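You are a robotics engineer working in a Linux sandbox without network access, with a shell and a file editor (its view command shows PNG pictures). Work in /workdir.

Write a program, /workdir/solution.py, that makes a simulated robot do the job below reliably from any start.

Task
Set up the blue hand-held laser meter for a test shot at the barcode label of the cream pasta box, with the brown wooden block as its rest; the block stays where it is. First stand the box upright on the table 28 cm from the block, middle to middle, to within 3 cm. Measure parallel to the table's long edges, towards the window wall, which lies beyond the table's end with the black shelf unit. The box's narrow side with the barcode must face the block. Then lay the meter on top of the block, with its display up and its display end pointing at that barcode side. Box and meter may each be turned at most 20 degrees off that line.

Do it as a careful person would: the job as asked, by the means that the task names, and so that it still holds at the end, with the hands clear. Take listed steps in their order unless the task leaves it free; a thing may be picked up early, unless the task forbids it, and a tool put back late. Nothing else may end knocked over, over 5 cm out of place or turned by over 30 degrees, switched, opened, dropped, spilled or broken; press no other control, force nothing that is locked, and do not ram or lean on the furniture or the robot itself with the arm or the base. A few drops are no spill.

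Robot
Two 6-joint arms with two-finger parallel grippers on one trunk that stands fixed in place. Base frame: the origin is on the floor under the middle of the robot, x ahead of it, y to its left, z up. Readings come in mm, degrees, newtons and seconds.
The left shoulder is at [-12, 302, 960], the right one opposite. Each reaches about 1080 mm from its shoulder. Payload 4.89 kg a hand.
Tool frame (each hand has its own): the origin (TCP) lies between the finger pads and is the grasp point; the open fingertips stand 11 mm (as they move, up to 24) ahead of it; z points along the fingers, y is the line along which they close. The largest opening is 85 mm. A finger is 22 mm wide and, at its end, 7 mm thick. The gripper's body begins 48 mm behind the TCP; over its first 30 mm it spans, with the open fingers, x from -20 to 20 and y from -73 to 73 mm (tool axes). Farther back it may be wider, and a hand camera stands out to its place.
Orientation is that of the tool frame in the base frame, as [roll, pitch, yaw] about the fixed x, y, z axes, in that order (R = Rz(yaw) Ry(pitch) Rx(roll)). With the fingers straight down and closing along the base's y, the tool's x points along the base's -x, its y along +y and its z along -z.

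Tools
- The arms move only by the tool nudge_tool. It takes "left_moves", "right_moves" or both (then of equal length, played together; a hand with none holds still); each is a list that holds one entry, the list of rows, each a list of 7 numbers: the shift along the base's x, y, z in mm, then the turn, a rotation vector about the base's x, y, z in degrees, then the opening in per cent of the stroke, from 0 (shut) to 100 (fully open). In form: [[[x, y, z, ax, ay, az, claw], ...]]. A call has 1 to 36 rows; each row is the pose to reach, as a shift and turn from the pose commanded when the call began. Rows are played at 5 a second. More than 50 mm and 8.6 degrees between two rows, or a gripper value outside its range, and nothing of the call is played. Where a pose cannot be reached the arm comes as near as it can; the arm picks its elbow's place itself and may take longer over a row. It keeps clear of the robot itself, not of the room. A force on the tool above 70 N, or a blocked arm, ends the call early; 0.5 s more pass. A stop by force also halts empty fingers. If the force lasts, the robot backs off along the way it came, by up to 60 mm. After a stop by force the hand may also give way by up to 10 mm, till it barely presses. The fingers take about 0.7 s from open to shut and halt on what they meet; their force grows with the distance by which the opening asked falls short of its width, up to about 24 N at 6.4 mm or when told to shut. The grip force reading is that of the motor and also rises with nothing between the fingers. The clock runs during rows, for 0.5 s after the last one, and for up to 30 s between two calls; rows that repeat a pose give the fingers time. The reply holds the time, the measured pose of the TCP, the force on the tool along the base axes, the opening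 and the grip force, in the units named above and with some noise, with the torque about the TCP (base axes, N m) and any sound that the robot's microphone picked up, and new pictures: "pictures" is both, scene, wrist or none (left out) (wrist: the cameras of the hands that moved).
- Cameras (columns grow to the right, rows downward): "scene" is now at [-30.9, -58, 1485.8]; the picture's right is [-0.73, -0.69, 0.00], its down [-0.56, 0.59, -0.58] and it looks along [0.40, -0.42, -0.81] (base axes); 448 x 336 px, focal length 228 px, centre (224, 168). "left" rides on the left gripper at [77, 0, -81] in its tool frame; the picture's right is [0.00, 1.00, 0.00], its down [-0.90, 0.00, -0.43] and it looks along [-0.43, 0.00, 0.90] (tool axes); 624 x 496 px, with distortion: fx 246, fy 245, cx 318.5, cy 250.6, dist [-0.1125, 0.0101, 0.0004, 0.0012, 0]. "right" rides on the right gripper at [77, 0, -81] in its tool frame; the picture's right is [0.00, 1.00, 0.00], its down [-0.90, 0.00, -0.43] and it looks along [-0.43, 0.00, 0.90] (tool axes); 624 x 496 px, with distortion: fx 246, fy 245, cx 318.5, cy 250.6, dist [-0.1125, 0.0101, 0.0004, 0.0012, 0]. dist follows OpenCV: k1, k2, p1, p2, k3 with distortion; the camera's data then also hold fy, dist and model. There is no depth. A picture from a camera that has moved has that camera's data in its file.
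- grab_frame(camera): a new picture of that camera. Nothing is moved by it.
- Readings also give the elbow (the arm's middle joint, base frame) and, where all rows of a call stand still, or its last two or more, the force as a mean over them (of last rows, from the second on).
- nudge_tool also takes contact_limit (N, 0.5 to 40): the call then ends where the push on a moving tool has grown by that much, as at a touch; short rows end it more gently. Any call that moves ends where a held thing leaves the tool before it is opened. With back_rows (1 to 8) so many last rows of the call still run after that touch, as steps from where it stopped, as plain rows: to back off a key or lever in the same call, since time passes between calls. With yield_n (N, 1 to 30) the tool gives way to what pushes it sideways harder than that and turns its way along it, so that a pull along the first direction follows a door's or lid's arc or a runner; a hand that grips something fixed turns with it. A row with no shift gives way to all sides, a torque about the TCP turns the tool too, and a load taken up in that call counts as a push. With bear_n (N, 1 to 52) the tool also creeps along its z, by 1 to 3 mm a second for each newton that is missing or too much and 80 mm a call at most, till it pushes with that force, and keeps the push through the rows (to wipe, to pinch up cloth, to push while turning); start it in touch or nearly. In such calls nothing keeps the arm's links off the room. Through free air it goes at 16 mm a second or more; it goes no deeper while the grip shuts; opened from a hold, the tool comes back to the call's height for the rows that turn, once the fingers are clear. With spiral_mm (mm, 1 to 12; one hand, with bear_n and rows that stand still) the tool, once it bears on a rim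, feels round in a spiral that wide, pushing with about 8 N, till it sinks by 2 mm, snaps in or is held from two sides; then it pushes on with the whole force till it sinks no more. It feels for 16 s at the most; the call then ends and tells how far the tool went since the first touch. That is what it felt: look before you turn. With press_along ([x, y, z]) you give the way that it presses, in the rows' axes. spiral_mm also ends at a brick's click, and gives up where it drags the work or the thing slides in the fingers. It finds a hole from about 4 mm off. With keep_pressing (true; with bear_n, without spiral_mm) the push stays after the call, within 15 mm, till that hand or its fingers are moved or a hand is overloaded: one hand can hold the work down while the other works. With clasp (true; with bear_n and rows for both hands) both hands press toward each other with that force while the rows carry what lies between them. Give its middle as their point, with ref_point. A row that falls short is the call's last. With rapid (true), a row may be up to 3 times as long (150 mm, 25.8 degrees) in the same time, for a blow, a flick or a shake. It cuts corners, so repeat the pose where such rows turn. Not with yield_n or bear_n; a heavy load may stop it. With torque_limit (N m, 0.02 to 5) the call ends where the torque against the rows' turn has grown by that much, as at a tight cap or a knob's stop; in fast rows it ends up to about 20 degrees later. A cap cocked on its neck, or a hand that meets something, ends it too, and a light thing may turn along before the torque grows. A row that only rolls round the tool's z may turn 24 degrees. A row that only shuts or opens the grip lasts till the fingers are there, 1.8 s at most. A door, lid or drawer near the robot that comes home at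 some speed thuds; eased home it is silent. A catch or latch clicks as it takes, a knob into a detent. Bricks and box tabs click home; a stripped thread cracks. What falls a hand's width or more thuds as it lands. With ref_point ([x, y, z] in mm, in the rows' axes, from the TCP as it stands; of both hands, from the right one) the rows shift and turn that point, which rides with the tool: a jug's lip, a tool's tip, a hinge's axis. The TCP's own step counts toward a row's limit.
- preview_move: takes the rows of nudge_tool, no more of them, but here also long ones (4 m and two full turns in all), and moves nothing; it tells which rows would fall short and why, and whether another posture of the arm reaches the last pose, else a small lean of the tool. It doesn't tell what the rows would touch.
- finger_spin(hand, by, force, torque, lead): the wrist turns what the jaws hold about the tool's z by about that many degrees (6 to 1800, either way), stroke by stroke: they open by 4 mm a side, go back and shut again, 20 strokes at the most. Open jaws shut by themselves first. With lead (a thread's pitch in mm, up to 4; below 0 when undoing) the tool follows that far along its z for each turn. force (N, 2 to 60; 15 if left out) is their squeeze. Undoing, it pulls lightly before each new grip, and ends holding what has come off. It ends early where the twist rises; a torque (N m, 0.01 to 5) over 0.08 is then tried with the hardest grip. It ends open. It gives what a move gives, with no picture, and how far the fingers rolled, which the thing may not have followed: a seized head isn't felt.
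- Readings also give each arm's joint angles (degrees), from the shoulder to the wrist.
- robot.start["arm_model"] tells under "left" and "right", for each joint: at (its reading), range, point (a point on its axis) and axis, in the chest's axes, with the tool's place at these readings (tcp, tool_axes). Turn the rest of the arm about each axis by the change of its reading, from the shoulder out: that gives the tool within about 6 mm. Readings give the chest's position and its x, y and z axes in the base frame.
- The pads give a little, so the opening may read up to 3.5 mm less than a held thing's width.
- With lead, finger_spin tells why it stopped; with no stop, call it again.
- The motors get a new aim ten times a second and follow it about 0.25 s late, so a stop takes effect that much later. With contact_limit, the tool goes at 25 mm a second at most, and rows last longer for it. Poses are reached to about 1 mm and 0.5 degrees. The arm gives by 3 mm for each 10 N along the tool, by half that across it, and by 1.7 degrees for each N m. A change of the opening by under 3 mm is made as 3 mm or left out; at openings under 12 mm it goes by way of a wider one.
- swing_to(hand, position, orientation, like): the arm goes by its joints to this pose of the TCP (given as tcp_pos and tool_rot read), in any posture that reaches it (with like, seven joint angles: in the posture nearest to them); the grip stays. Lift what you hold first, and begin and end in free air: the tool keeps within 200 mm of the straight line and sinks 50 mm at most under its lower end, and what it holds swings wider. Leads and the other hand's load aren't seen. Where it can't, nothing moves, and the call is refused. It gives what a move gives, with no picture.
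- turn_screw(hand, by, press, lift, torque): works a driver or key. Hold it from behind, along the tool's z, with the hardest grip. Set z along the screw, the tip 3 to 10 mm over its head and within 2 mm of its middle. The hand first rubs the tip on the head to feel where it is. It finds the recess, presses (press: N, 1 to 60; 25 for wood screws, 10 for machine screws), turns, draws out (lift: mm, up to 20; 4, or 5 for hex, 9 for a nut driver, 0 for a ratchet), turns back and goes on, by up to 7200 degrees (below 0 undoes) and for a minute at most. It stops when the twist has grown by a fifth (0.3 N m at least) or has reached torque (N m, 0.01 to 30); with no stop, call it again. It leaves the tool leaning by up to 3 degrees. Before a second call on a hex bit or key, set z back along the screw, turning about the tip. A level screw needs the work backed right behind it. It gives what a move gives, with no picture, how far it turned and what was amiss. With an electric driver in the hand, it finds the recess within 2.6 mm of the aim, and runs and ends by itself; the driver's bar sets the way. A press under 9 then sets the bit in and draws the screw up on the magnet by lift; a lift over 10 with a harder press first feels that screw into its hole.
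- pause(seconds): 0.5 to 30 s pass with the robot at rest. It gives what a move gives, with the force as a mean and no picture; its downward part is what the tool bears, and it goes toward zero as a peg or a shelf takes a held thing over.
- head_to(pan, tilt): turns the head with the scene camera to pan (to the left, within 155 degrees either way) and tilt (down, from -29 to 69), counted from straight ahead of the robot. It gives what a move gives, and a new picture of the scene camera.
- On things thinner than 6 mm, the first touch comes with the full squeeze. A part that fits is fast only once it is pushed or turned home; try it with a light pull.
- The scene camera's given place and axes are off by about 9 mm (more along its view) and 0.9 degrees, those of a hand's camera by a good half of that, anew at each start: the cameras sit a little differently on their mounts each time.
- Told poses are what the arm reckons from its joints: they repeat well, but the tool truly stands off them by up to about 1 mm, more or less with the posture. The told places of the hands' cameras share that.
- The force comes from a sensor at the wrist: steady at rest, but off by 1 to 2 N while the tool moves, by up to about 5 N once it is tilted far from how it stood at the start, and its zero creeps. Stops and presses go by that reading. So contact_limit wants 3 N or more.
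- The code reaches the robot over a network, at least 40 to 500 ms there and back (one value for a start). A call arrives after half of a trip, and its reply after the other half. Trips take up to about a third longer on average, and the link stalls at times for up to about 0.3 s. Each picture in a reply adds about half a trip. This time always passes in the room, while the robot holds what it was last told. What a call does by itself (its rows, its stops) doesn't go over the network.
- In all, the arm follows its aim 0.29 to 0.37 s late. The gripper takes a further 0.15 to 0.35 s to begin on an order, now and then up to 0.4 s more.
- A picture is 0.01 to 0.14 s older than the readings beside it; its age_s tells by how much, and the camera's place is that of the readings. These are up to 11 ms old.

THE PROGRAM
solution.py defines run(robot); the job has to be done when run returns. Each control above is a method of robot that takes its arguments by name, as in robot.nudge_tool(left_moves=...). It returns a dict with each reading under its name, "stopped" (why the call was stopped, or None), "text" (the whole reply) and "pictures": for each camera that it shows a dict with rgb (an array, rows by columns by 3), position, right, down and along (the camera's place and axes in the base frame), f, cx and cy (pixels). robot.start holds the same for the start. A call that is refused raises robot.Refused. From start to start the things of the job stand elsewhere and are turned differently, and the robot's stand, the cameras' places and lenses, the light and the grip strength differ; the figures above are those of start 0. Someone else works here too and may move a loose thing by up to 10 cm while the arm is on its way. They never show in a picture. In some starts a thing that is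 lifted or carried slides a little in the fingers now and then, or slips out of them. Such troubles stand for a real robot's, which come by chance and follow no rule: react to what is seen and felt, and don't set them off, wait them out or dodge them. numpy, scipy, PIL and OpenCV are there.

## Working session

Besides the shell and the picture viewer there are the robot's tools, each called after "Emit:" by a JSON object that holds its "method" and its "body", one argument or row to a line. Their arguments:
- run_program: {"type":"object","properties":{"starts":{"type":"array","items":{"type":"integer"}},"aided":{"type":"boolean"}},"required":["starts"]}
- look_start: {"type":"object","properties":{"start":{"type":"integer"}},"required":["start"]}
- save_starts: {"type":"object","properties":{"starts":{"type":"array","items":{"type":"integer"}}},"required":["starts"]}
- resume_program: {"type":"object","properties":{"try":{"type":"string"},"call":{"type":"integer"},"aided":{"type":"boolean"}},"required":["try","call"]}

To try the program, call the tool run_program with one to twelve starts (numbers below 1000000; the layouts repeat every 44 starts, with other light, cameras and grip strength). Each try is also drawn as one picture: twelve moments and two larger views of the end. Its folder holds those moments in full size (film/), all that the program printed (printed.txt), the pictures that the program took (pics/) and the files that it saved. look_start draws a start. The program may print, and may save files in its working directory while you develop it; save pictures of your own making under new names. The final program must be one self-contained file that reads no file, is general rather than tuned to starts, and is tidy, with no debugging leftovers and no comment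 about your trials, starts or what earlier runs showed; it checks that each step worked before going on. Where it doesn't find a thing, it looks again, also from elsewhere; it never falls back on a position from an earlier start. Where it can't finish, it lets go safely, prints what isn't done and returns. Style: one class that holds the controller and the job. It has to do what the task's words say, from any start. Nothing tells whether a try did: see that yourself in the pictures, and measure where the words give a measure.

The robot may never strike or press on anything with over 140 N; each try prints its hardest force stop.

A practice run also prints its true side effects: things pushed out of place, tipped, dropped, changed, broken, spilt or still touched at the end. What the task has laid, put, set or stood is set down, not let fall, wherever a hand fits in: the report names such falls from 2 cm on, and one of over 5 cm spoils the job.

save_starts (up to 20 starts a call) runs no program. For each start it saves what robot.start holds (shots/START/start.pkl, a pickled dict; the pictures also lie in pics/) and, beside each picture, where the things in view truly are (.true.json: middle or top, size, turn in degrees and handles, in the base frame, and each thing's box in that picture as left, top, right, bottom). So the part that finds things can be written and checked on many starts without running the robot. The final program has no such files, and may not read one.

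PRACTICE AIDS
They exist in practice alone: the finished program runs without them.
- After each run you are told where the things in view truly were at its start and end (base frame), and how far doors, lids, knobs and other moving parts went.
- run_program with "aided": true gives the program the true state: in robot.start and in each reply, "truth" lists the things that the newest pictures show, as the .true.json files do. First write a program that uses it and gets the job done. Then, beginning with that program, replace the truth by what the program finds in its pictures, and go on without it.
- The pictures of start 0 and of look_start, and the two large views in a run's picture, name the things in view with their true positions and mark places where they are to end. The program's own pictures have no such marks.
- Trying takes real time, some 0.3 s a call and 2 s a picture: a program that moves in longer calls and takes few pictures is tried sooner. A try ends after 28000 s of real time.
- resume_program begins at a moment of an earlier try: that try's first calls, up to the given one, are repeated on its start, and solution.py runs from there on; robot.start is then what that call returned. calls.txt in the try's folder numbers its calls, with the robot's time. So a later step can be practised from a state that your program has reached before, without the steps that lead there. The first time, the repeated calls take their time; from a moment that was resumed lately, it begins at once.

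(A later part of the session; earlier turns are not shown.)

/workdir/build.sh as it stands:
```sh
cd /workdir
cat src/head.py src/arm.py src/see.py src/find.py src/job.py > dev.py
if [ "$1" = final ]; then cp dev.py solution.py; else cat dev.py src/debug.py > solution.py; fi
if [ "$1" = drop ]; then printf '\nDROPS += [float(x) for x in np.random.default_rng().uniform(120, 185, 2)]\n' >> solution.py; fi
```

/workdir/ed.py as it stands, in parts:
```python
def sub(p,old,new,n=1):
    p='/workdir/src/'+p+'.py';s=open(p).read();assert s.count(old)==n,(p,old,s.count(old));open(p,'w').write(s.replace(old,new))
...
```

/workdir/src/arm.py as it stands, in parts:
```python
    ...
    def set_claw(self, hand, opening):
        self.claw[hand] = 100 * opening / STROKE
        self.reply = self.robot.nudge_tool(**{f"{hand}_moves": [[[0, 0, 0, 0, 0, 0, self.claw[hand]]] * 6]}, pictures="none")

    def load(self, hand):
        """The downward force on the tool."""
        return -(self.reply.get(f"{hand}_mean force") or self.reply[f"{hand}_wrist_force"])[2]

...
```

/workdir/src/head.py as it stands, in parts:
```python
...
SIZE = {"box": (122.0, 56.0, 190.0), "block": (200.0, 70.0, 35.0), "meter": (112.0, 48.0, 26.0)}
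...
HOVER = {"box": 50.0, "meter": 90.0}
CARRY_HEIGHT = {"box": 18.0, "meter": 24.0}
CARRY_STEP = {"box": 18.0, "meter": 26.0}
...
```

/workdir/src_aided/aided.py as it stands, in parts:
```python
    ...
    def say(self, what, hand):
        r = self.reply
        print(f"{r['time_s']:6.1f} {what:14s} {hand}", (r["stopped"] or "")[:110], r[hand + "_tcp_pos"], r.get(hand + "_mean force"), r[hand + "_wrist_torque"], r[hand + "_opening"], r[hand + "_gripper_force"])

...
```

```bash
cd /workdir && cat src/job.py
```

```text
    # ------------------------------------------------------------------ looking round

    def survey(self):
        """Find the table, the way to the window and what can be seen of the things, and true the cameras by them."""
        for hand in HANDS:
            position = self.pose(hand)[0]
            if position[2] < SAFE_Z:
                self.line(hand, np.r_[position[:2], SAFE_Z], settle=0)
        views = self.look_from({hand: self.lookout(hand, -28, heading=0) for hand in HANDS})
        views += self.look_from({hand: self.lookout(hand, -18, 600, 1200, 0, 0) for hand in HANDS})
        if not self.find_table(views):
            views += self.look_from({hand: self.lookout(hand, -10, 520, 1330, 0, 10) for hand in HANDS})
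            if not self.find_table(views):
                raise Unfinished("the table was not found")
        views += self.find_window()
        for name in SIZE:
            self.locate(name, views, anywhere=True)
        self.true_cameras(views)
        self.window_heading = self.table[2] + 180 * round((self.window_heading - self.table[2]) / 180)
        self.map_room(views)
        for name in SIZE:
            views.append(self.find(name))
        self.map_room(views)

    def look_from(self, postures):
        """Take the hands to postures, as far as they can go there, and look from them."""
        waiting = [hand for hand, joints in postures.items() if not self.travel(hand, joints)]
        for hand in waiting:
            self.travel(hand, postures[hand])
        return [self.look(hand) for hand in postures]

    def true_cameras(self, views):
        """Work out how the cameras sit on their mounts, from the fingers and all that is known on the table.

        Gives the share of the table's outline that is then confirmed.
        """
        grips = [view["grip"] for view in views]
        sightings = [("finger", np.array([0, side * FINGER_Y, 0]), 0.0, grips) for side in (1, -1)]
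        sightings += [(name, place, self.base_z[name], views) for name, place in self.places.items()]
        if self.table is not None:
            sightings.append(("table", self.table, TABLE_Z, views))
        fits = self.fit(sightings, (40, 32, 32, 24, 16, 12, 8, 4) if self.table is None else (8, 4, 3), tune=True)
        self.places = {name: fit[0] for name, fit in zip(self.places, fits[2:])}
        if self.table is not None:
            self.table = fits[-1][0]
        for view in views:
            self.aim(view)
        return fits[-1][1]

    def find_table(self, views):
        self.true_cameras(views)
        guesses = self.candidates("table", views, np.array([800.0, 0.0]), 900, TABLE_Z)
        fits = [self.fit([("table", guess, TABLE_Z, views)], (16, 8, 4))[0] for guess in guesses]
        self.table = max(fits, key=lambda fit: fit[1], default=[None])[0]
        if fits and self.true_cameras(views) < 0.4:
            self.table = None
        return self.table is not None

    def find_window(self):
        """Look along the table both ways to tell the window end from the other. Gives the views."""
        leftwards = self.table[2] % 180
        headings = dict(zip(HANDS, (leftwards, leftwards - 180)))
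        for lean in (45, 58):
            views = []
            for hand, heading in headings.items():
                spots = [self.lookout(hand, swing, reach, heading=heading, lean=lean) for swing in (-24, -12, 0) for reach in (480, 620)]
                spot = min(spots, key=lambda joints: self.posture_cost(hand, joints) + abs(joints[0]) / 100)
                self.make_way(hand, spot[None])
                views += self.look_from({hand: spot})
            left, right = (self.contrast_towards(view, headings[view["hand"]]) for view in views)
            if abs(left - right) > 0.25:
                self.window_heading = headings["left" if left > right else "right"]
                return views
        raise Unfinished("the window end of the table was not found")

    def find(self, name):
        """Make sure of a thing's place by a close look; where that fails, search the table for it. Gives the view."""
        view = name in self.places and self.inspect(name)
        for (swing, reach), hand in itertools.product(((15, 450), (-20, 480), (45, 480), (5, 720), (-30, 720), (70, 400)), HANDS[::-1]):
            if view:
                break
            if self.travel(hand, self.lookout(hand, swing, reach, lean=5)) and self.locate(name, [self.look(hand)], anywhere=True):
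                view = self.inspect(name)
        if not view:
            raise Unfinished(f"the {name} was not found {'standing upright' if name == 'box' else 'lying face up'}")
        return view

    def inspect(self, name):
        """Look at a thing from close by, from up to three sides; at the box so that its barcode shows. Gives the view."""
        tried = []
        for _ in range(3):
            hand, joints, camera = self.viewpoint(name, tried)
            if hand is None:
                break
            tried.append(camera)
            self.make_way(hand, joints[None])
            self.travel(hand, joints)
            view = self.look(hand)
            if not self.locate(name, [view]):
                continue
            if name != "box":
                return view
            yaw, barcode, label = self.read_side(view)
            if barcode:
                self.places[name][2] = yaw if label else yaw + 180
                return view
        return None

    def viewpoint(self, name, tried):
        """The handiest hand and posture for a clear look at a thing, away from the camera places tried so far."""
        place = self.places[name]
        target = np.r_[place[:2], self.base_z[name] + SIZE[name][2] / 2]
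        if name == "box":
            options = [(place[2] + side + turn, slant, length, abs(turn) / 30 + abs(slant - 46) / 20) for side in (0, 180)
                       for turn in (0, 20, -20, 40, -40) for slant in (38, 46, 54) for length in (340, 410, 480)]
        else:
            options = [(heading, slant, length, slant / 30) for heading in range(0, 360, 30)
                       for slant in (5, 25, 40) for length in (340, 410, 480)]
        headings, slants, lengths, costs = np.array(options).T
        sights = lengths[:, None] * tool_axes(headings, slants)[..., 2]
        cameras, axes = target - sights, tool_axes(headings, slants - 10)
        costs = costs + lengths / 150 + np.maximum(outside_rectangle(to_local(self.table, cameras), TABLE_SIZE) - 60, 0) / 100
        costs += 6 * sum(np.linalg.norm(cameras - camera, axis=1) < 200 for camera in tried)
        rays = target - np.linspace(0.1, 1, 20)[:, None, None] * sights
        costs += 4 * ((self.room_at("tall", rays) < 20) & (rays[..., 2] < TABLE_Z + 300)).any(0)
        if name != "box" and "box" in self.places:
            behind = outside_rectangle(to_local(self.places["box"], rays), SIZE["box"]) < SIZE[name][0] / 2
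            costs += 4 * (behind & (rays[..., 2] < TABLE_Z + SIZE["box"][2])).any(0)
        joints = np.array([self.joints(hand, cameras - axes @ CAMERA, axes) for hand in HANDS])
        totals = [costs + self.posture_cost(hand, j, other_arm=False) + np.nan_to_num(np.abs(j - self.posture(hand)).max(1)) / 120
                  for hand, j in zip(HANDS, joints)]
        h, best = np.unravel_index(np.argmin(totals), joints.shape[:2])
        return HANDS[h] if np.isfinite(totals[h][best]) else None, joints[h, best], cameras[best]

    def shows_top(self, view, name):
        """Whether a view looks down on a thing steeply enough to tell where it is."""
        rise = view["position"][2] - self.base_z[name] - SIZE[name][2]
        return rise > max(45, 0.35 * distance(view["position"], self.places[name]))

    def stays(self, name, hand):
        """Whether a new look shows the thing still where it was. From too low for its top, the box is known by its barcode."""
        last, z, view = self.places[name], self.base_z[name], self.look(hand)
        if not self.shows_top(view, name):
            return self.read_side(view)[1]
        return self.locate(name, [view]) and near(self.places[name], last, 10, 6) and abs(self.base_z[name] - z) < 6

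    def between_fingers(self, name, hand):
        """A last look before gripping, when the fingers already hide a part of the thing."""
        view = self.look(hand)
        place, share, _ = self.fit([(name, self.places[name], self.base_z[name], [view])], (8, 4))[0]
        return not self.shows_top(view, name) or (share > 0.5 and near(place, self.places[name], 8, 8))

    # ------------------------------------------------------------------ handling

    def shift(self, name, goals, goal_costs, goal_z):
        """One go at moving a thing towards a goal. It ends with the hand open and clear, and the thing's place seen anew."""
        move = self.plan(name, goals, goal_costs, goal_z)
        if move is None:
            raise Unfinished(f"no arm can take the {name} to its place")
        hand, grip, planned = move["hand"], move["grip"], self.places[name]
        if self.approach(name, move) and self.take(name, hand, grip):
            self.carry(name, hand, grip, move["way"])
            self.put_down()
        else:
            self.set_claw(hand, grip[4])
            self.misses[name][move["choice"]] += near(self.places[name], planned, 10, 6)
        self.withdraw(hand, name, grip)
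        if not self.locate(name, [self.look(hand)]):
            self.find(name)

    def approach(self, name, move):
        """Bring the open fingers round the thing in stages, checking before each that it has not been moved."""
        hand, way, grip = move["hand"], move["way"], self.sloped(move["grip"], self.base_z[name])
        clear = self.stand_off(name, grip)
        hovers = self.joints(hand, *self.grip_pose(self.places[name], grip, self.base_z[name], clear + np.linspace(HOVER[name], 0, 6)))
        hover = hovers[np.argmax((hovers[:, 2] > 12) & np.isfinite(self.posture_cost(hand, hovers, other_arm=False)) | (np.arange(6) == 5))]
        self.make_way(hand, np.vstack([hover, self.joints(hand, *self.grip_pose(way[::5, :3], move["grip"], way[::5, 3]))]))
        if not self.travel(hand, hover):
            return False
        for back, options in ((clear, {}), (0.0, {"contact_limit": 5})):
            if not self.stays(name, hand):
                return False
            self.claw[hand] = 100 * grip[4] / STROKE
            self.empty_load = self.load(hand)
            if not self.line(hand, *self.grip_pose(self.places[name], grip, self.base_z[name], back), **options):
                return False
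        return self.between_fingers(name, hand)

    def take(self, name, hand, grip):
        self.set_claw(hand, 0)
        self.held = (name, hand, grip) if self.holds(name, hand) else None
        return self.held is not None

    def holds(self, name, hand):
        return abs(self.reply[f"{hand}_opening"] - SIZE[name][1]) < 6

    def bears(self, name, hand):
        """Whether the thing hangs in the hand. The meter is too light to be weighed."""
        return self.holds(name, hand) and (name != "box" or self.load(hand) - self.empty_load > BOX_WEIGHT / 2)

    def held_place(self, hand, grip):
        """Where a thing is that sits in the hand as it was gripped."""
        position, axes = self.pose(hand)
        heading = bearing(axes[:, 1]) - 90
        return np.r_[(position - grip[2] * unit(heading))[:2], heading - grip[0]]

    def carry(self, name, hand, grip, way):
        """Lift the held thing and take it along the way, breaking off where it slips out or slides onto the table."""
        start = self.held_place(hand, grip)
        offset = np.r_[(start - way[0, :3])[:2], wrap(start[2] - way[0, 2]), 0]
        way = way + np.linspace(1, 0, len(way))[:, None] * offset
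        way = np.vstack([np.linspace(a, b, 20) for a, b in itertools.pairwise(way)])
        count, options = 1, {}
        if name == "box":
            count = int(max(distance(way[1:], way[:-1]).sum() / 100, abs(way[-1, 2] - way[0, 2]) / 45)) + 1
            options = {"contact_limit": TOUCH}
        going = self.line(hand, *self.grip_pose(way[0, :3], grip, way[0, 3]), step=CARRY_STEP[name], settle=0)
        for leg in np.array_split(way, count):
            if not going or not self.bears(name, hand):
                break
            going = self.play(hand, *self.grip_pose(leg[:, :3], grip, leg[:, 3]), step=CARRY_STEP[name], settle=0, **options)

    def put_down(self):
        """Lower what is held until it is felt to stand, and let go."""
        name, hand, grip = self.held
        position = self.pose(hand)[0]
        if self.bears(name, hand):
            self.line(hand, np.r_[position[:2], TABLE_Z + grip[3] - 5], step=5, settle=0, contact_limit=TOUCH)
        self.set_claw(hand, grip[4])
        self.held = None
        self.places[name] = self.held_place(hand, grip)

    def withdraw(self, hand, name, grip):
        """Draw the open fingers back until they are above the thing."""
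        position, axes = self.pose(hand)
        rise = self.base_z[name] + grip[3] + self.stand_off(name, grip) * -axes[2, 2] - position[2]
        if name == "meter":
            rise += SIZE["block"][2]
        if rise > 2:
            self.line(hand, position + rise / axes[2, 2] * axes[:, 2], step=20)

    # ------------------------------------------------------------------ the job

    def box_is_set(self):
        return near(self.places["box"], self.box_goals()[0][0], 20, 13)

    def meter_is_set(self):
        along, across = to_local(self.places["block"], self.places["meter"])
        turn = wrap(self.places["meter"][2] - self.meter_goals()[0][0, 2])
        return self.base_z["meter"] == BLOCK_TOP and abs(along) < 25 and abs(across) < 8 and abs(turn) < 5

    def meter_in_the_way(self):
        foot = to_base(self.places["meter"], outline(SIZE["meter"]))
        return outside_rectangle(to_local(self.box_goals()[0][0], foot), SIZE["box"]).min() < 25

    def arrange(self):
        """Move whichever thing is next out of place, and look at all three anew whenever one has come to its place."""
        for _ in range(MOST_MOVES):
            if not self.box_is_set():
                if self.meter_in_the_way():
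                    self.shift("meter", *self.aside_goals())
                else:
                    self.shift("box", *self.box_goals())
                arrived = self.box_is_set()
            elif not self.meter_is_set():
                self.shift("meter", *self.meter_goals())
                arrived = self.meter_is_set()
            else:
                return
            if arrived:
                for name in SIZE:
                    self.find(name)
        if not (self.box_is_set() and self.meter_is_set()):
            raise Unfinished("the things did not stay where they were put")

    def stand_clear(self):
        if self.held:
            name, hand, grip = self.held
            self.put_down()
            self.withdraw(hand, name, grip)
        for hand in HANDS:
            if self.pose(hand)[0][2] < SAFE_Z:
                self.travel(hand, self.lookout(hand, -20))

    def run(self):
        try:
            self.survey()
            self.arrange()
            print("Done: the box stands in line with the block, and the meter lies on the block, aimed at the barcode.")
        except (Unfinished, self.robot.Refused) as trouble:
            box_set = len(self.places) == len(SIZE) and self.box_is_set()
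            print(f"Not done: {'laying the meter' if box_set else 'standing the box and laying the meter'}, because {trouble}.")
        self.stand_clear()


def run(robot):
    LaserShotSetup(robot).run()
```

```bash
cd /workdir && cat src/debug.py && cat ev.py && sh build.sh && ls runs | tail -5
```

```text
# ---- development wrapper (not part of the final program)
import contextlib, pickle, time, traceback
DATA = []
DROPS = []
def _fmt(x):
    if isinstance(x, dict): return "view" if "told" in x else {k: _fmt(v) for k, v in x.items() if k != "way"}
    if isinstance(x, np.ndarray): return np.round(x, 1).tolist() if x.size < 8 else "arr"
    if isinstance(x, (list, tuple)): return [_fmt(v) for v in x] if len(x) < 8 else f"list{len(x)}"
    if isinstance(x, (float, np.floating)): return round(float(x), 2)
    if isinstance(x, (np.bool_, np.integer)): return x.item()
    return x
def _trace(name, extra=None):
    inner = getattr(LaserShotSetup, name)
    if isinstance(LaserShotSetup.__dict__[name], staticmethod): inner = (lambda f: lambda self, *a, **k: f(*a, **k))(inner)
    def outer(self, *a, **k):
        t = time.process_time()
        out = inner(self, *a, **k)
        args = [v for v in a if isinstance(v, str)]
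        print(f"{self.reply['time_s']:6.1f} {name}", *args, "->", _fmt(out), extra(self, a) if extra else "", f"[{time.process_time() - t:.1f}s]")
        return out
    setattr(LaserShotSetup, name, outer)
def _state(self, a):
    r, h = self.reply, a[0]
    return f"{(r['stopped'] or '')[:100]} {r[h + '_tcp_pos']} F{r[h + '_wrist_force']} o{r[h + '_opening']}"
_trace("play", _state); _trace("set_claw", _state)
_trace("locate", lambda s, a: f"#{len(DATA) - 1} {_fmt(s.places.get(a[0]))} {s.base_z[a[0]]}")
_trace("read_side", lambda s, a: getattr(s, "dbg", None))
for _n in ("plan", "stays", "between_fingers", "approach", "take", "contrast_towards", "viewpoint", "travel"): _trace(_n)
_trace("true_cameras", lambda s, a: (_fmt(s.mount), _fmt(s.places), _fmt(s.table)))
_trace("find_table", lambda s, a: _fmt(s.table))
def run(robot):
    job = LaserShotSetup(robot)
    grab = robot.grab_frame
    class Proxy:
        def __getattr__(self, key): return getattr(robot, key)
        def nudge_tool(self, **k):
            if DROPS and job.held and job.held[0] == "meter" and "contact_limit" not in k:
                h = job.held[1]; rows = np.array(k[h + "_moves"][0])
                past = distance(rows[:, :3] + job.pose(h)[0], job.places["block"]) < DROPS[0]
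                past &= np.abs(to_local(job.places["block"], rows[:, :3] + job.pose(h)[0])[:, 1]) < 30
                if past.any() and len(rows) > 3 and job.base_z["meter"] == TABLE_Z:
                    rows[past.argmax():, 6] = 72; k[h + "_moves"] = [rows.tolist()]; print("DROP", DROPS.pop(0))
            return robot.nudge_tool(**k)
        def grab_frame(self, camera):
            reply = grab(camera=camera)
            DATA.append({"tag": "", "camera": camera, "picture": reply["pictures"][camera], "truth": reply.get("truth"),
                         "reply": {k: v for k, v in job.reply.items() if k not in ("pictures", "text", "truth", "arm_model")},
                         "held": job.held, "places": {k: v.copy() for k, v in job.places.items()}, "base_z": dict(job.base_z), "mount": dict(job.mount), "table": job.table})
            return reply
    job.robot = Proxy()
    try:
        with open("log.txt", "w", buffering=1) as f, contextlib.redirect_stdout(f):
            try:
                job.run()
            except Exception:
                traceback.print_exc(file=f)
    finally:
        pickle.dump({"data": DATA, "table": job.table}, open("data.pkl", "wb"))
        lines = open("log.txt").read().splitlines()
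        print([l[:150] for l in lines if l.startswith(("Done", "Not done"))] or lines[-3:], "t", job.reply["time_s"], "plans", sum(" plan " in l for l in lines), "pics", len(DATA))
import sys,glob,re
for f in sorted(glob.glob(f'/workdir/runs/{sys.argv[1]}*/log.txt'),key=lambda f:(f.split('/')[-2][:3],int(f.split('start')[1].split('/')[0]))):
    out=[];held=None
    for l in open(f):
        w=l.split()
        if len(w)<3: continue
        if w[1]=='plan':
            m=re.search(r"'hand': '(\w)\w+', 'grip': \[(.*?)\].*'end_z': (\d+).*'cost': ([\d.]+)",l)
            out.append(f"|{w[2][0].upper()}{m[1]}{float(m[2].split(',')[1]):.0f}" if m else '|NOPLAN');z0=None
        elif w[1]=='take':
            held=w[2] if 'True' in l else None;n=0
            if not held: out.append('MISS')
        elif w[1]=='play' and held:
            n+=1;o=float(re.search(r' o([\d.]+)',l)[1]);z=float(re.findall(r'([\d.]+)\] F',l)[0])
            if 'left the tool' in l or abs(o-(56 if held=='box' else 48))>6: out.append(f'out@{w[0]}')
            elif 'changed by' in l: out.append(f't{z:.0f}')
            elif 'False' in l: out.append('short')
        elif w[1]=='set_claw' and 'o8' in l or w[1]=='set_claw' and ' o7' in l or w[1]=='set_claw' and ' o6' in l: held=None
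        elif w[1]=='play' and 'False' in l: out.append(f'PLAYFALSE@{w[0]}')
        elif w[1] in('stays','between_fingers') and 'False' in l: out.append('moved' if w[1]=='stays' else 'BETWEEN')
        elif w[1]=='locate' and 'False' in l: out.append(f'no{w[2][:2]}{w[5]}')
        elif w[1]=='travel' and 'False' in l: out.append('notravel')
        elif w[1]=='read_side' and 'False, False]' in l: out.append('nobar')
        elif w[0] in('Not','Traceback'): out.append(l.strip())
    print(f.split('/')[-2],' '.join(out))
018_start35
018_start36
018_start37
018_start38
018_start39
```

Emit:
{"method": "run_program", "body": {
  "starts": [40,41,42,43,18,33,8,10],
  "aided": true
}}

```text
start 40: the program ran to its end; ended at 161 s after 74 calls; force stops 0; side effects: none; picture: runs/019_start40/film.png
truly, at the start (base frame, mm): pasta box middle [724.0, -238.0, 860.0], turned -115.0 degrees; dining table top [1075.0, -14.0, 765.0], turned 135.0 degrees; laser distance meter middle [389.0, 192.0, 778.0], turned 172.0 degrees; wooden trivet middle [665.0, 152.0, 782.0], turned 135.0 degrees; distance meter clear button middle [427.0, 187.0, 794.0], slid to -0.0 (shut 0.0, open 3.0); distance meter measure button middle [401.0, 191.0, 794.0], slid to -0.0 (shut 0.0, open 3.0)
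truly, at the end (base frame, mm): pasta box middle [861.0, -46.0, 860.0], turned 135.0 degrees; dining table top [1075.0, -14.0, 765.0], turned 135.0 degrees; laser distance meter middle [664.0, 151.0, 813.0], turned -45.0 degrees; wooden trivet middle [665.0, 152.0, 782.0], turned 135.0 degrees
truly, parts that move: distance meter clear button slides from 0 (shut) to 3 (open) mm: -0 at the start, -0 to -0 on the way, -0 at the end; distance meter measure button slides from 0 (shut) to 3 (open) mm: -0 at the start, -0 to -0 on the way, -0 at the end
['Done: the box stands in line with the block, and the meter lies on the block, aimed at the barcode.'] t 161.0 plans 3 pics 26

start 41: the program ran to its end; ended at 178 s after 90 calls; force stops 0; side effects: none; picture: runs/019_start41/film.png
truly, at the start (base frame, mm): pasta box middle [647.0, -88.0, 860.0], turned -115.0 degrees; dining table top [1075.0, -14.0, 765.0], turned 135.0 degrees; laser distance meter middle [387.0, 134.0, 778.0], turned -48.0 degrees; wooden trivet middle [750.0, 158.0, 782.0], turned 135.0 degrees; distance meter measure button middle [379.0, 143.0, 794.0], slid to -0.0 (shut 0.0, open 3.0); distance meter clear button middle [361.0, 162.0, 794.0], slid to -0.0 (shut 0.0, open 3.0)
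truly, at the end (base frame, mm): pasta box middle [947.0, -43.0, 860.0], turned 135.0 degrees; dining table top [1075.0, -14.0, 765.0], turned 135.0 degrees; laser distance meter middle [750.0, 157.0, 813.0], turned -45.0 degrees; wooden trivet middle [750.0, 158.0, 782.0], turned 135.0 degrees
truly, parts that move: distance meter measure button slides from 0 (shut) to 3 (open) mm: -0 at the start, -0 to 2.3 on the way, -0 at the end; distance meter clear button slides from 0 (shut) to 3 (open) mm: -0 at the start, -0 to -0 on the way, -0 at the end
['Done: the box stands in line with the block, and the meter lies on the block, aimed at the barcode.'] t 178.0 plans 4 pics 33

start 42: the program ran to its end; ended at 150 s after 65 calls; force stops 0; side effects: none; picture: runs/019_start42/film.png
truly, at the start (base frame, mm): pasta box middle [614.0, -113.0, 860.0], turned -115.0 degrees; dining table top [1075.0, -14.0, 765.0], turned 135.0 degrees; laser distance meter middle [494.0, 116.0, 778.0], turned -172.0 degrees; wooden trivet middle [754.0, 281.0, 782.0], turned 135.0 degrees; distance meter clear button middle [531.0, 121.0, 794.0], slid to -0.0 (shut 0.0, open 3.0); distance meter measure button middle [505.0, 118.0, 794.0], slid to -0.0 (shut 0.0, open 3.0)
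truly, at the end (base frame, mm): pasta box middle [952.0, 84.0, 860.0], turned 134.0 degrees; dining table top [1075.0, -14.0, 765.0], turned 135.0 degrees; laser distance meter middle [754.0, 280.0, 813.0], turned -44.0 degrees; wooden trivet middle [754.0, 281.0, 782.0], turned 135.0 degrees
truly, parts that move: distance meter clear button slides from 0 (shut) to 3 (open) mm: -0 at the start, -0 to -0 on the way, -0 at the end; distance meter measure button slides from 0 (shut) to 3 (open) mm: -0 at the start, -0 to -0 on the way, -0 at the end
['Done: the box stands in line with the block, and the meter lies on the block, aimed at the barcode.'] t 150.3 plans 2 pics 23

start 43: the program ran to its end; ended at 233 s after 110 calls; force stops 0; side effects: none; picture: runs/019_start43/film.png
truly, at the start (base frame, mm): pasta box middle [591.0, -96.0, 860.0], turned -115.0 degrees; dining table top [1075.0, -14.0, 765.0], turned 135.0 degrees; laser distance meter middle [518.0, 13.0, 778.0], turned -117.0 degrees; wooden trivet middle [536.0, 231.0, 782.0], turned 135.0 degrees; distance meter measure button middle [523.0, 23.0, 794.0], slid to -0.0 (shut 0.0, open 3.0); distance meter clear button middle [535.0, 46.0, 794.0], slid to -0.0 (shut 0.0, open 3.0)
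truly, at the end (base frame, mm): pasta box middle [735.0, 32.0, 860.0], turned 135.0 degrees; dining table top [1075.0, -14.0, 765.0], turned 135.0 degrees; laser distance meter middle [535.0, 231.0, 813.0], turned -45.0 degrees; wooden trivet middle [536.0, 231.0, 782.0], turned 135.0 degrees; distance meter clear button middle [508.0, 257.0, 829.0], slid to -0.0 (shut 0.0, open 3.0); distance meter measure button middle [527.0, 239.0, 829.0], slid to -0.0 (shut 0.0, open 3.0)
truly, parts that move: distance meter measure button slides from 0 (shut) to 3 (open) mm: -0 at the start, -0 to 2.5 on the way, -0 at the end; distance meter clear button slides from 0 (shut) to 3 (open) mm: -0 at the start, -0 to -0 on the way, -0 at the end
['Done: the box stands in line with the block, and the meter lies on the block, aimed at the barcode.'] t 233.2 plans 6 pics 38

start 18: the program ran to its end; ended at 136 s after 63 calls; force stops 0; side effects: none; picture: runs/019_start18/film.png
truly, at the start (base frame, mm): pasta box middle [456.0, 74.0, 860.0], turned -115.0 degrees; dining table top [1075.0, -14.0, 765.0], turned 135.0 degrees; laser distance meter middle [397.0, 334.0, 778.0], turned -49.0 degrees; wooden trivet middle [444.0, 412.0, 782.0], turned 135.0 degrees; distance meter clear button middle [373.0, 362.0, 794.0], slid to -0.0 (shut 0.0, open 3.0); distance meter measure button middle [390.0, 343.0, 794.0], slid to -0.0 (shut 0.0, open 3.0)
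truly, at the end (base frame, mm): pasta box middle [643.0, 213.0, 860.0], turned 135.0 degrees; dining table top [1075.0, -14.0, 765.0], turned 135.0 degrees; laser distance meter middle [443.0, 413.0, 813.0], turned -44.0 degrees; wooden trivet middle [444.0, 412.0, 782.0], turned 135.0 degrees; distance meter measure button middle [435.0, 422.0, 829.0], slid to -0.0 (shut 0.0, open 3.0); distance meter clear button middle [416.0, 440.0, 829.0], slid to -0.0 (shut 0.0, open 3.0)
truly, parts that move: distance meter clear button slides from 0 (shut) to 3 (open) mm: -0 at the start, -0 to -0 on the way, -0 at the end; distance meter measure button slides from 0 (shut) to 3 (open) mm: -0 at the start, -0 to -0 on the way, -0 at the end
['Done: the box stands in line with the block, and the meter lies on the block, aimed at the barcode.'] t 136.1 plans 2 pics 23

start 33: the program ran to its end; ended at 182 s after 88 calls; force stops 0; side effects: none; picture: runs/019_start33/film.png
truly, at the start (base frame, mm): pasta box middle [760.0, -206.0, 860.0], turned -115.0 degrees; dining table top [1075.0, -14.0, 765.0], turned 135.0 degrees; laser distance meter middle [542.0, -62.0, 778.0], turned -162.0 degrees; wooden trivet middle [776.0, 223.0, 782.0], turned 135.0 degrees; distance meter measure button middle [553.0, -58.0, 794.0], slid to -0.0 (shut 0.0, open 3.0); distance meter clear button middle [578.0, -50.0, 794.0], slid to -0.0 (shut 0.0, open 3.0)
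truly, at the end (base frame, mm): pasta box middle [972.0, 25.0, 860.0], turned 135.0 degrees; laser distance meter middle [774.0, 224.0, 813.0], turned -45.0 degrees; wooden trivet middle [776.0, 223.0, 782.0], turned 135.0 degrees
truly, parts that move: distance meter measure button slides from 0 (shut) to 3 (open) mm: -0 at the start, -0 to -0 on the way, -0 at the end; distance meter clear button slides from 0 (shut) to 3 (open) mm: -0 at the start, -0 to -0 on the way, -0 at the end
['Done: the box stands in line with the block, and the meter lies on the block, aimed at the barcode.'] t 181.9 plans 4 pics 31

start 8: the program ran to its end; ended at 175 s after 67 calls; force stops 0; side effects: none; picture: runs/019_start8/film.png
truly, at the start (base frame, mm): pasta box middle [721.0, -211.0, 860.0], turned -115.0 degrees; dining table top [1075.0, -14.0, 765.0], turned 135.0 degrees; laser distance meter middle [332.0, 81.0, 778.0], turned -171.0 degrees; wooden trivet middle [856.0, 33.0, 782.0], turned 135.0 degrees; distance meter clear button middle [369.0, 87.0, 794.0], slid to -0.0 (shut 0.0, open 3.0); distance meter measure button middle [343.0, 83.0, 794.0], slid to -0.0 (shut 0.0, open 3.0)
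truly, at the end (base frame, mm): pasta box middle [1052.0, -166.0, 860.0], turned 145.0 degrees; dining table top [1075.0, -14.0, 765.0], turned 135.0 degrees; laser distance meter middle [857.0, 34.0, 813.0], turned -48.0 degrees; wooden trivet middle [856.0, 33.0, 782.0], turned 135.0 degrees
truly, parts that move: distance meter clear button slides from 0 (shut) to 3 (open) mm: -0 at the start, -0 to -0 on the way, -0 at the end; distance meter measure button slides from 0 (shut) to 3 (open) mm: -0 at the start, -0 to -0 on the way, -0 at the end
['Done: the box stands in line with the block, and the meter lies on the block, aimed at the barcode.'] t 174.4 plans 2 pics 24

start 10: the program ran to its end; ended at 154 s after 66 calls; force stops 0; side effects: none; picture: runs/019_start10/film.png
truly, at the start (base frame, mm): pasta box middle [463.0, -565.0, 860.0], turned -160.0 degrees; dining table top [750.0, -720.0, 765.0], turned 90.0 degrees; laser distance meter middle [370.0, -241.0, 778.0], turned -5.0 degrees; wooden trivet middle [713.0, -191.0, 782.0], turned 90.0 degrees; distance meter measure button middle [358.0, -240.0, 794.0], slid to -0.0 (shut 0.0, open 3.0); distance meter clear button middle [332.0, -238.0, 794.0], slid to -0.0 (shut 0.0, open 3.0)
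truly, at the end (base frame, mm): pasta box middle [713.0, -469.0, 860.0], turned 90.0 degrees; dining table top [750.0, -720.0, 765.0], turned 90.0 degrees; laser distance meter middle [713.0, -188.0, 813.0], turned -89.0 degrees; wooden trivet middle [713.0, -191.0, 782.0], turned 90.0 degrees
truly, parts that move: distance meter measure button slides from 0 (shut) to 3 (open) mm: -0 at the start, -0 to -0 on the way, -0 at the end; distance meter clear button slides from 0 (shut) to 3 (open) mm: -0 at the start, -0 to -0 on the way, -0 at the end
['Done: the box stands in line with the block, and the meter lies on the block, aimed at the barcode.'] t 154.1 plans 2 pics 23
```

```bash
cd /workdir && python3 ev.py 019; ls runs/019_start41; cat lg.sh; sh lg.sh 019_start41 90 | cut -c1-260
```

```text
019_start8 |Br55 t923 nobo#12 |Ml0 t827
019_start10 |Br0 t927 |Ml0 t830
019_start18 |Bl0 t926 |Ml-12 t827
019_start33 |Br0 t926 |Bl45 t929 nobo#16 |Ml0 moved |Ml0 t831
019_start40 |Br10 t930 |Mr0 moved |Mr0 t828
019_start41 |Bl35 t949 nobo#12 |Bl45 t929 nobo#17 |Ml0 out@136.2 |Ml0 t835
019_start42 |Bl20 t934 |Ml0 t827
019_start43 |Br0 t946 |Br0 t947 |Bl0 t926 |Ml0 moved |Mr0 out@173.9 |Ml0 t827
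calls.txt
data.pkl
film
film.png
log.txt
pics
printed.txt
solution.py
# compact log: sh lg.sh RUN [from_time]
grep -v -E " (travel|stays|approach|take|between_fingers) .*-> True|play [a-z]* -> True .* o8[45]" $(ls -d runs/$1* | head -1)/log.txt | awk -v t=${2:-0} '$1+0>=t || $1+0==0' | sed -e 's/stopped in row \([0-9]*\) ([a-z]* hand): the force on the tool changed by as much as was asked; the commanded/TOUCH\1/' -e 's/ \[[0-9.]*s\]$//' | cut -c1-200
  90.9 set_claw left -> None  [744.4, -78.4, 929.3] F[-0.9, 0.7, 1.2] o55.0
  92.1 play left -> True  [744.6, -78.2, 946.0] F[-0.8, 0.3, -5.4] o55.0
  96.6 play left -> True  [827.7, -46.0, 947.9] F[-0.7, 1.0, -5.5] o55.0
 101.4 play left -> True  [920.2, -16.5, 946.4] F[0.0, 1.3, -5.1] o55.0
 103.5 play left -> False TOUCH7 p [920.6, -16.3, 929.4] F[-0.2, 0.7, -2.0] o55.0
 106.1 set_claw left -> None  [920.6, -16.3, 929.5] F[0.1, 1.7, 0.2] o85.0
 108.7 locate box -> False #17 [946.6, -42.6, -225.4] 765.0
 108.7 viewpoint box -> ['left', [-10.6, 52.5, 63.8, 30.8, -19.6, 29.4], [774.8, 131.4, 1096.2]] 
 111.2 locate box -> True #18 [948.4, -43.8, -225.5] 765.0
 111.2 read_side -> [-225.48, True, True] (0.01, 0.27, 0.14)
 111.2 viewpoint box -> ['left', [-10.6, 52.2, 63.2, 30.8, -19.6, 29.4], [776.9, 130.6, 1096.2]] 
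 113.0 locate box -> True #19 [948.2, -43.5, -225.1] 765.0
 113.0 read_side -> [-225.09, True, True] (0.01, 0.3, 0.15)
 113.0 viewpoint block -> ['left', [-11.9, 45.8, 43.2, -4.8, 1.5, 18.0], [724.1, 171.2, 1121.2]] 
 116.4 locate block -> True #20 [750.0, 156.9, 134.8] 765.0
 116.4 viewpoint meter -> ['left', [-24.3, 90.2, 105.9, -5.0, 0.5, 5.7], [359.8, 147.1, 1116.7]] 
 120.5 locate meter -> True #21 [386.2, 133.3, 312.2] 765.0
 120.5 plan meter -> {'hand': 'left', 'grip': [0.0, 0.0, 0.0, 27.0, 85.0, 0.0], 'end': [750.0, 156.9, -45.4], 'end_z': 800.0, 'cost': 0.63, 'choice': [0, 0]} 
 123.1 locate meter -> True #22 [386.3, 134.2, 312.1] 765.0
 125.7 locate meter -> True #23 [387.1, 133.3, 312.2] 765.0
 131.8 set_claw left -> None  [387.2, 134.1, 792.0] F[0.2, 0.0, 1.0] o48.0
 132.8 play left -> True  [387.0, 134.2, 816.2] F[0.0, -0.1, -0.5] o48.0
 136.2 play left -> False stopped in row 10 (left hand): the held thing left the tool; the commanded pose is now the measured  [549.4, 282.2, 818.1] F[-0.9, -0.2, 2.7] o0.0
 139.0 set_claw left -> None  [549.2, 282.4, 817.2] F[0.3, -0.3, 0.6] o85.0
 141.2 locate meter -> True #25 [532.8, 268.6, 316.8] 765.0
 141.2 plan meter -> {'hand': 'left', 'grip': [0.0, 0.0, 0.0, 27.0, 85.0, 0.0], 'end': [750.0, 156.9, -45.4], 'end_z': 800.0, 'cost': 0.33, 'choice': [0, 0]} 
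 143.8 locate meter -> True #26 [531.7, 268.6, 316.5] 765.0
 146.4 locate meter -> True #27 [532.7, 267.8, 316.7] 765.0
 152.8 set_claw left -> None  [532.5, 267.6, 792.0] F[-0.2, 0.2, 1.8] o48.0
 153.8 play left -> True  [532.4, 267.7, 816.2] F[0.6, -0.2, -1.5] o48.0
 157.8 play left -> True  [750.4, 156.8, 850.3] F[-0.2, 0.7, 0.0] o48.0
 159.7 play left -> False TOUCH7 p [750.7, 156.8, 835.2] F[-0.1, 0.3, -0.4] o48.0
 162.4 set_claw left -> None  [750.7, 156.9, 835.3] F[0.2, 0.5, 0.8] o85.0
 164.4 locate meter -> True #29 [751.6, 156.1, 314.7] 800.0
 164.4 viewpoint box -> ['left', [-10.7, 52.3, 63.5, 30.9, -19.4, 29.0], [775.5, 129.7, 1096.2]] 
 168.0 locate box -> True #30 [948.1, -43.6, -225.2] 765.0
 168.0 read_side -> [-225.25, True, True] (0.01, 0.28, 0.15)
 168.0 viewpoint block -> ['left', [-11.9, 45.8, 43.2, -4.8, 1.6, 18.0], [724.3, 171.7, 1121.2]] 
 171.5 locate block -> True #31 [750.1, 157.1, 134.7] 765.0
 171.5 viewpoint meter -> ['left', [-11.9, 44.9, 37.0, -4.8, 1.5, 18.0], [725.9, 171.0, 1151.7]] 
 173.3 locate meter -> True #32 [749.8, 156.9, 314.6] 800.0
Done: the box stands in line with the block, and the meter lies on the block, aimed at the barcode.
```

```bash
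cd /workdir && grep -rl "on the way" runs | head; sh lg.sh 019_start43 90 | cut -c1-260
```

```text
runs/015_start12/solution.py
runs/018_start31/solution.py
runs/019_start42/solution.py
runs/018_start29/solution.py
runs/016_start3/solution.py
runs/017_start25/solution.py
runs/015_start6/solution.py
runs/015_start8/solution.py
runs/019_start18/solution.py
runs/016_start4/solution.py
  92.1 locate box -> True #16 [674.6, -20.5, -178.4] 765.0
  92.1 plan box -> {'hand': 'left', 'grip': [180.0, 0.0, 0.0, 161.0, 85.0, 0.0], 'end': [735.0, 32.6, 134.9], 'end_z': 765.0, 'cost': 0.1, 'choice': [0, 1]} 
 100.5 locate box -> True #17 [674.7, -20.3, -178.6] 765.0
 102.8 locate box -> True #18 [674.9, -20.4, -178.6] 765.0
 109.7 set_claw left -> None  [674.9, -20.4, 926.3] F[0.6, -0.2, 3.6] o55.2
 110.6 play left -> True  [675.0, -20.3, 942.7] F[1.2, 0.5, -5.5] o55.2
 113.4 play left -> True  [705.1, 6.5, 945.2] F[0.6, -0.5, -5.3] o55.2
 116.1 play left -> True  [735.1, 31.9, 943.1] F[0.7, -0.2, -5.8] o55.2
 118.2 play left -> False TOUCH7 p [735.4, 31.8, 926.4] F[0.0, 0.1, -3.8] o55.2
 120.8 set_claw left -> None  [735.5, 31.7, 926.5] F[0.9, 0.6, 0.5] o84.8
 123.1 locate box -> True #20 [734.8, 33.0, -224.9] 765.0
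 123.1 viewpoint box -> ['left', [-6.8, 82.8, 106.9, 29.8, -21.3, 32.4], [561.4, 205.5, 1096.2]] 
 126.2 locate box -> True #21 [734.1, 33.2, -225.2] 765.0
 126.2 read_side -> [-225.21, True, True] (0.01, 0.28, 0.13)
 126.2 viewpoint block -> ['left', [-9.0, 79.4, 93.4, -4.7, 1.8, 20.9], [511.7, 245.7, 1121.2]] 
 129.5 locate block -> True #22 [533.8, 231.1, 134.9] 765.0
 129.5 viewpoint meter -> ['left', [-29.3, 66.0, 76.1, -5.0, 0.1, 0.7], [490.5, 26.8, 1116.7]] 
 132.6 locate meter -> True #23 [515.5, 13.4, 242.5] 765.0
 132.6 plan meter -> {'hand': 'left', 'grip': [0.0, 0.0, 0.0, 27.0, 85.0, 0.0], 'end': [533.8, 231.1, -44.5], 'end_z': 800.0, 'cost': 1.12, 'choice': [0, 0]} 
 138.7 locate meter -> True #24 [516.5, 15.5, 242.5] 765.0
 141.2 locate meter -> True #25 [607.3, -17.3, 252.9] 765.0
 141.2 stays meter left -> False 
 141.2 approach meter -> False 
 143.5 set_claw left -> None  [517.1, 15.6, 827.8] F[0.6, 0.4, 0.6] o84.8
 145.5 locate meter -> True #26 [607.5, -17.5, 253.1] 765.0
 145.5 plan meter -> {'hand': 'right', 'grip': [180.0, 0.0, 0.0, 27.0, 85.0, 0.0], 'end': [533.8, 231.1, -44.5], 'end_z': 800.0, 'cost': 2.3, 'choice': [1, 1]} 
 161.7 locate meter -> True #27 [607.9, -19.6, 253.6] 765.0
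 164.3 locate meter -> True #28 [608.2, -18.8, 253.8] 765.0
 170.1 set_claw right -> None  [608.1, -18.8, 792.2] F[-0.5, 0.2, 0.2] o48.0
 171.0 play right -> True  [607.8, -19.0, 816.3] F[-0.4, 0.2, -1.3] o48.0
 173.9 play right -> False stopped in row 8 (right hand): the held thing left the tool; the commanded pose is now the measured  [472.9, 77.2, 817.6] F[0.0, -0.3, 2.3] o0.0
 176.6 set_claw right -> None  [472.5, 77.2, 816.9] F[-0.5, 0.1, 0.1] o85.3
 178.8 locate meter -> True #30 [503.7, 62.9, 254.7] 765.0
 178.8 plan meter -> {'hand': 'left', 'grip': [0.0, 0.0, 0.0, 27.0, 85.0, 0.0], 'end': [533.8, 231.1, -44.5], 'end_z': 800.0, 'cost': 0.99, 'choice': [0, 0]} 
 189.9 locate meter -> True #31 [503.8, 65.5, 254.8] 765.0
 192.5 locate meter -> True #32 [503.6, 64.8, 254.7] 765.0
 198.6 set_claw left -> None  [503.7, 64.9, 792.4] F[0.7, 1.1, 4.7] o48.0
 199.5 play left -> True  [503.1, 65.2, 815.3] F[0.4, 0.0, -1.9] o48.0
 214.1 play left -> True  [534.2, 231.6, 851.2] F[0.4, 0.8, -0.7] o48.0
 216.4 play left -> False TOUCH8 p [534.2, 231.7, 827.2] F[1.0, -0.1, 0.3] o48.0
 219.1 set_claw left -> None  [534.2, 231.7, 827.2] F[0.8, 0.2, -0.1] o85.3
 221.1 locate meter -> True #34 [534.1, 230.9, 315.2] 800.0
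 221.1 viewpoint box -> ['left', [-6.6, 82.9, 106.9, 29.6, -21.5, 32.8], [561.8, 206.7, 1096.2]] 
 224.7 locate box -> True #35 [734.9, 32.3, -225.2] 765.0
 224.7 read_side -> [-225.17, True, True] (0.02, 0.24, 0.15)
 224.7 viewpoint block -> ['left', [-9.1, 79.9, 93.9, -4.7, 1.8, 20.9], [508.2, 245.9, 1121.2]] 
 228.0 locate block -> True #36 [533.8, 231.3, 134.9] 765.0
 228.0 viewpoint meter -> ['left', [-9.1, 80.7, 90.3, -4.7, 1.8, 20.9], [508.4, 245.7, 1151.7]] 
 229.7 locate meter -> True #37 [532.9, 231.1, 315.3] 800.0
Done: the box stands in line with the block, and the meter lies on the block, aimed at the barcode.
```

```bash
cd /workdir && python3 - <<'E'
import json,glob
f=sorted(glob.glob('shots/41/pics/*.true.json')+glob.glob('shots/41/*.true.json'))
for g in f:
    d=json.load(open(g))
    for t in (d if isinstance(d,list) else d.get('things',d)):
        if 'meter' in str(t): print(g.split('/')[-1],t)
E
for r in 013 014 015 016 017 018 019; do python3 ev.py $r; done | tr ' ' '\n' | sed -e 's/[@#].*//' -e 's/^t[0-9]*/t/' -e 's/^|\(.\).*/|\1/' | grep -v start | sort | uniq -c; cat runs/019_start41/calls.txt | sed -n 60,70p | cut -c1-250
```

```text
000_left.true.json {'name': 'laser distance meter', 'centre': [387.0, 134.0, 778.0], 'size': [112.0, 48.0, 26.0], 'yaw': -48.0, 'tilt': 0, 'foot_top_z': [765.0, 791.0], 'box': [157, -4, 238, 85]}
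000_left.true.json {'name': 'distance meter measure button', 'centre': [379.0, 143.0, 794.0], 'handles': [[379.0, 143.0, 797.0]], 'moves': 'slides', 'axis': [0.0, 0.0, -1.0], 'now': -0.0, 'shut_open': [0.0, 3.0], 'box': [191, 24, 203, 38]}
000_left.true.json {'name': 'distance meter clear button', 'centre': [361.0, 162.0, 794.0], 'handles': [[361.0, 162.0, 797.0]], 'moves': 'slides', 'axis': [0.0, 0.0, -1.0], 'now': -0.0, 'shut_open': [0.0, 3.0], 'box': [204, 11, 215, 22]}
000_right.true.json {'name': 'laser distance meter', 'centre': [387.0, 134.0, 778.0], 'size': [112.0, 48.0, 26.0], 'yaw': -48.0, 'tilt': 0, 'foot_top_z': [765.0, 791.0], 'box': [470, 34, 571, 135]}
000_right.true.json {'name': 'distance meter measure button', 'centre': [379.0, 143.0, 794.0], 'handles': [[379.0, 143.0, 797.0]], 'moves': 'slides', 'axis': [0.0, 0.0, -1.0], 'now': -0.0, 'shut_open': [0.0, 3.0], 'box': [529, 73, 543, 88]}
000_right.true.json {'name': 'distance meter clear button', 'centre': [361.0, 162.0, 794.0], 'handles': [[361.0, 162.0, 797.0]], 'moves': 'slides', 'axis': [0.0, 0.0, -1.0], 'now': -0.0, 'shut_open': [0.0, 3.0], 'box': [544, 63, 555, 76]}
000_scene.true.json {'name': 'laser distance meter', 'centre': [387.0, 134.0, 778.0], 'size': [112.0, 48.0, 26.0], 'yaw': -48.0, 'tilt': 0, 'foot_top_z': [765.0, 791.0], 'box': [190, 166, 215, 187]}
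000_scene.true.json {'name': 'distance meter measure button', 'centre': [379.0, 143.0, 794.0], 'handles': [[379.0, 143.0, 797.0]], 'moves': 'slides', 'axis': [0.0, 0.0, -1.0], 'now': -0.0, 'shut_open': [0.0, 3.0]}
000_scene.true.json {'name': 'distance meter clear button', 'centre': [361.0, 162.0, 794.0], 'handles': [[361.0, 162.0, 797.0]], 'moves': 'slides', 'axis': [0.0, 0.0, -1.0], 'now': -0.0, 'shut_open': [0.0, 3.0]}
      1 MISS
      1 Not
      4 PLAYFALSE
      1 and
      1 because
      1 block
      1 box
      1 done:
      1 is
      1 laying
      1 meter,
     16 moved
      1 nobar
     15 nobl
     28 nobo
      4 nome
      8 notravel
      1 of
     36 out
      1 reach.
      1 short
      1 standing
    137 t
      3 the
     90 |B
    107 |M
60 123.2 s grab_frame
61 125.7 s nudge_tool
62 125.8 s grab_frame
63 128.7 s nudge_tool
64 128.8 s grab_frame
65 131.8 s nudge_tool
66 132.8 s nudge_tool
67 136.2 s nudge_tool
68 139.0 s nudge_tool
69 141.2 s nudge_tool
70 141.4 s grab_frame
```

```bash
cd /workdir && cat ed.py && python3 - <<'E'
from ed import *
sub('head','CARRY_HEIGHT = {"box": 18.0, "meter": 24.0}','CARRY_HEIGHT = {"box": 18.0, "meter": 32.0}\nSQUEEZE = 10.0')
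sub('job','        self.set_claw(hand, 0)\n','        self.set_claw(hand, SIZE[name][1] - SQUEEZE)\n')
sub('debug',"""o{r[h + '_opening']}\"""","""o{r[h + '_opening']} g{r[h + '_gripper_force']}\"""")
E
sh build.sh; for r in 013 014 015 016 017 018 019; do python3 ev.py $r; done | grep -o '|[BM][lr][-0-9]* moved' | cut -c2 | sort | uniq -c; python3 - <<'E'
import pickle
d=pickle.load(open('/workdir/runs/019_start41/data.pkl','rb'))['data']
print([ (x['reply']['left_opening'],x['reply']['left_gripper_force']) for x in d])
E
```

```text
def sub(p,old,new,n=1):
    p='/workdir/src/'+p+'.py';s=open(p).read();assert s.count(old)==n,(p,old,s.count(old));open(p,'w').write(s.replace(old,new))
def method(p,name,new):
    p='/workdir/src/'+p+'.py';s=open(p).read();a=s.index(f'    def {name}(')
    if s[:a].endswith('    @staticmethod\n'): a-=len('    @staticmethod\n')
    import re
    m=re.search(r'\n\n(?=    (def |@|# ---)|\ndef |$)',s[a:]);b=a+m.start()+1 if m else len(s)
    open(p,'w').write(s[:a]+new.strip('\n')+'\n'+s[b:] if new else s[:a]+s[b+1:])
      1 B
     14 M
[(85.0, 0.0), (85.0, 0.0), (85.0, 0.1), (85.0, 0.1), (85.0, 0.0), (85.0, 0.1), (85.0, 0.2), (85.0, 0.2), (85.0, 0.0), (85.0, 0.2), (85.0, 0.0), (85.0, 0.1), (85.0, 0.0), (85.0, 0.0), (85.0, 0.0), (85.0, 0.0), (85.0, 0.0), (85.0, 0.1), (85.0, 0.0), (85.0, 0.1), (85.0, 0.0), (85.0, 0.1), (85.0, 0.0), (85.0, 0.0), (85.0, 0.1), (85.0, 0.0), (85.0, 0.0), (85.0, 0.0), (85.0, 0.0), (85.0, 0.1), (85.0, 0.1), (85.0, 0.0), (85.0, 0.0)]
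```

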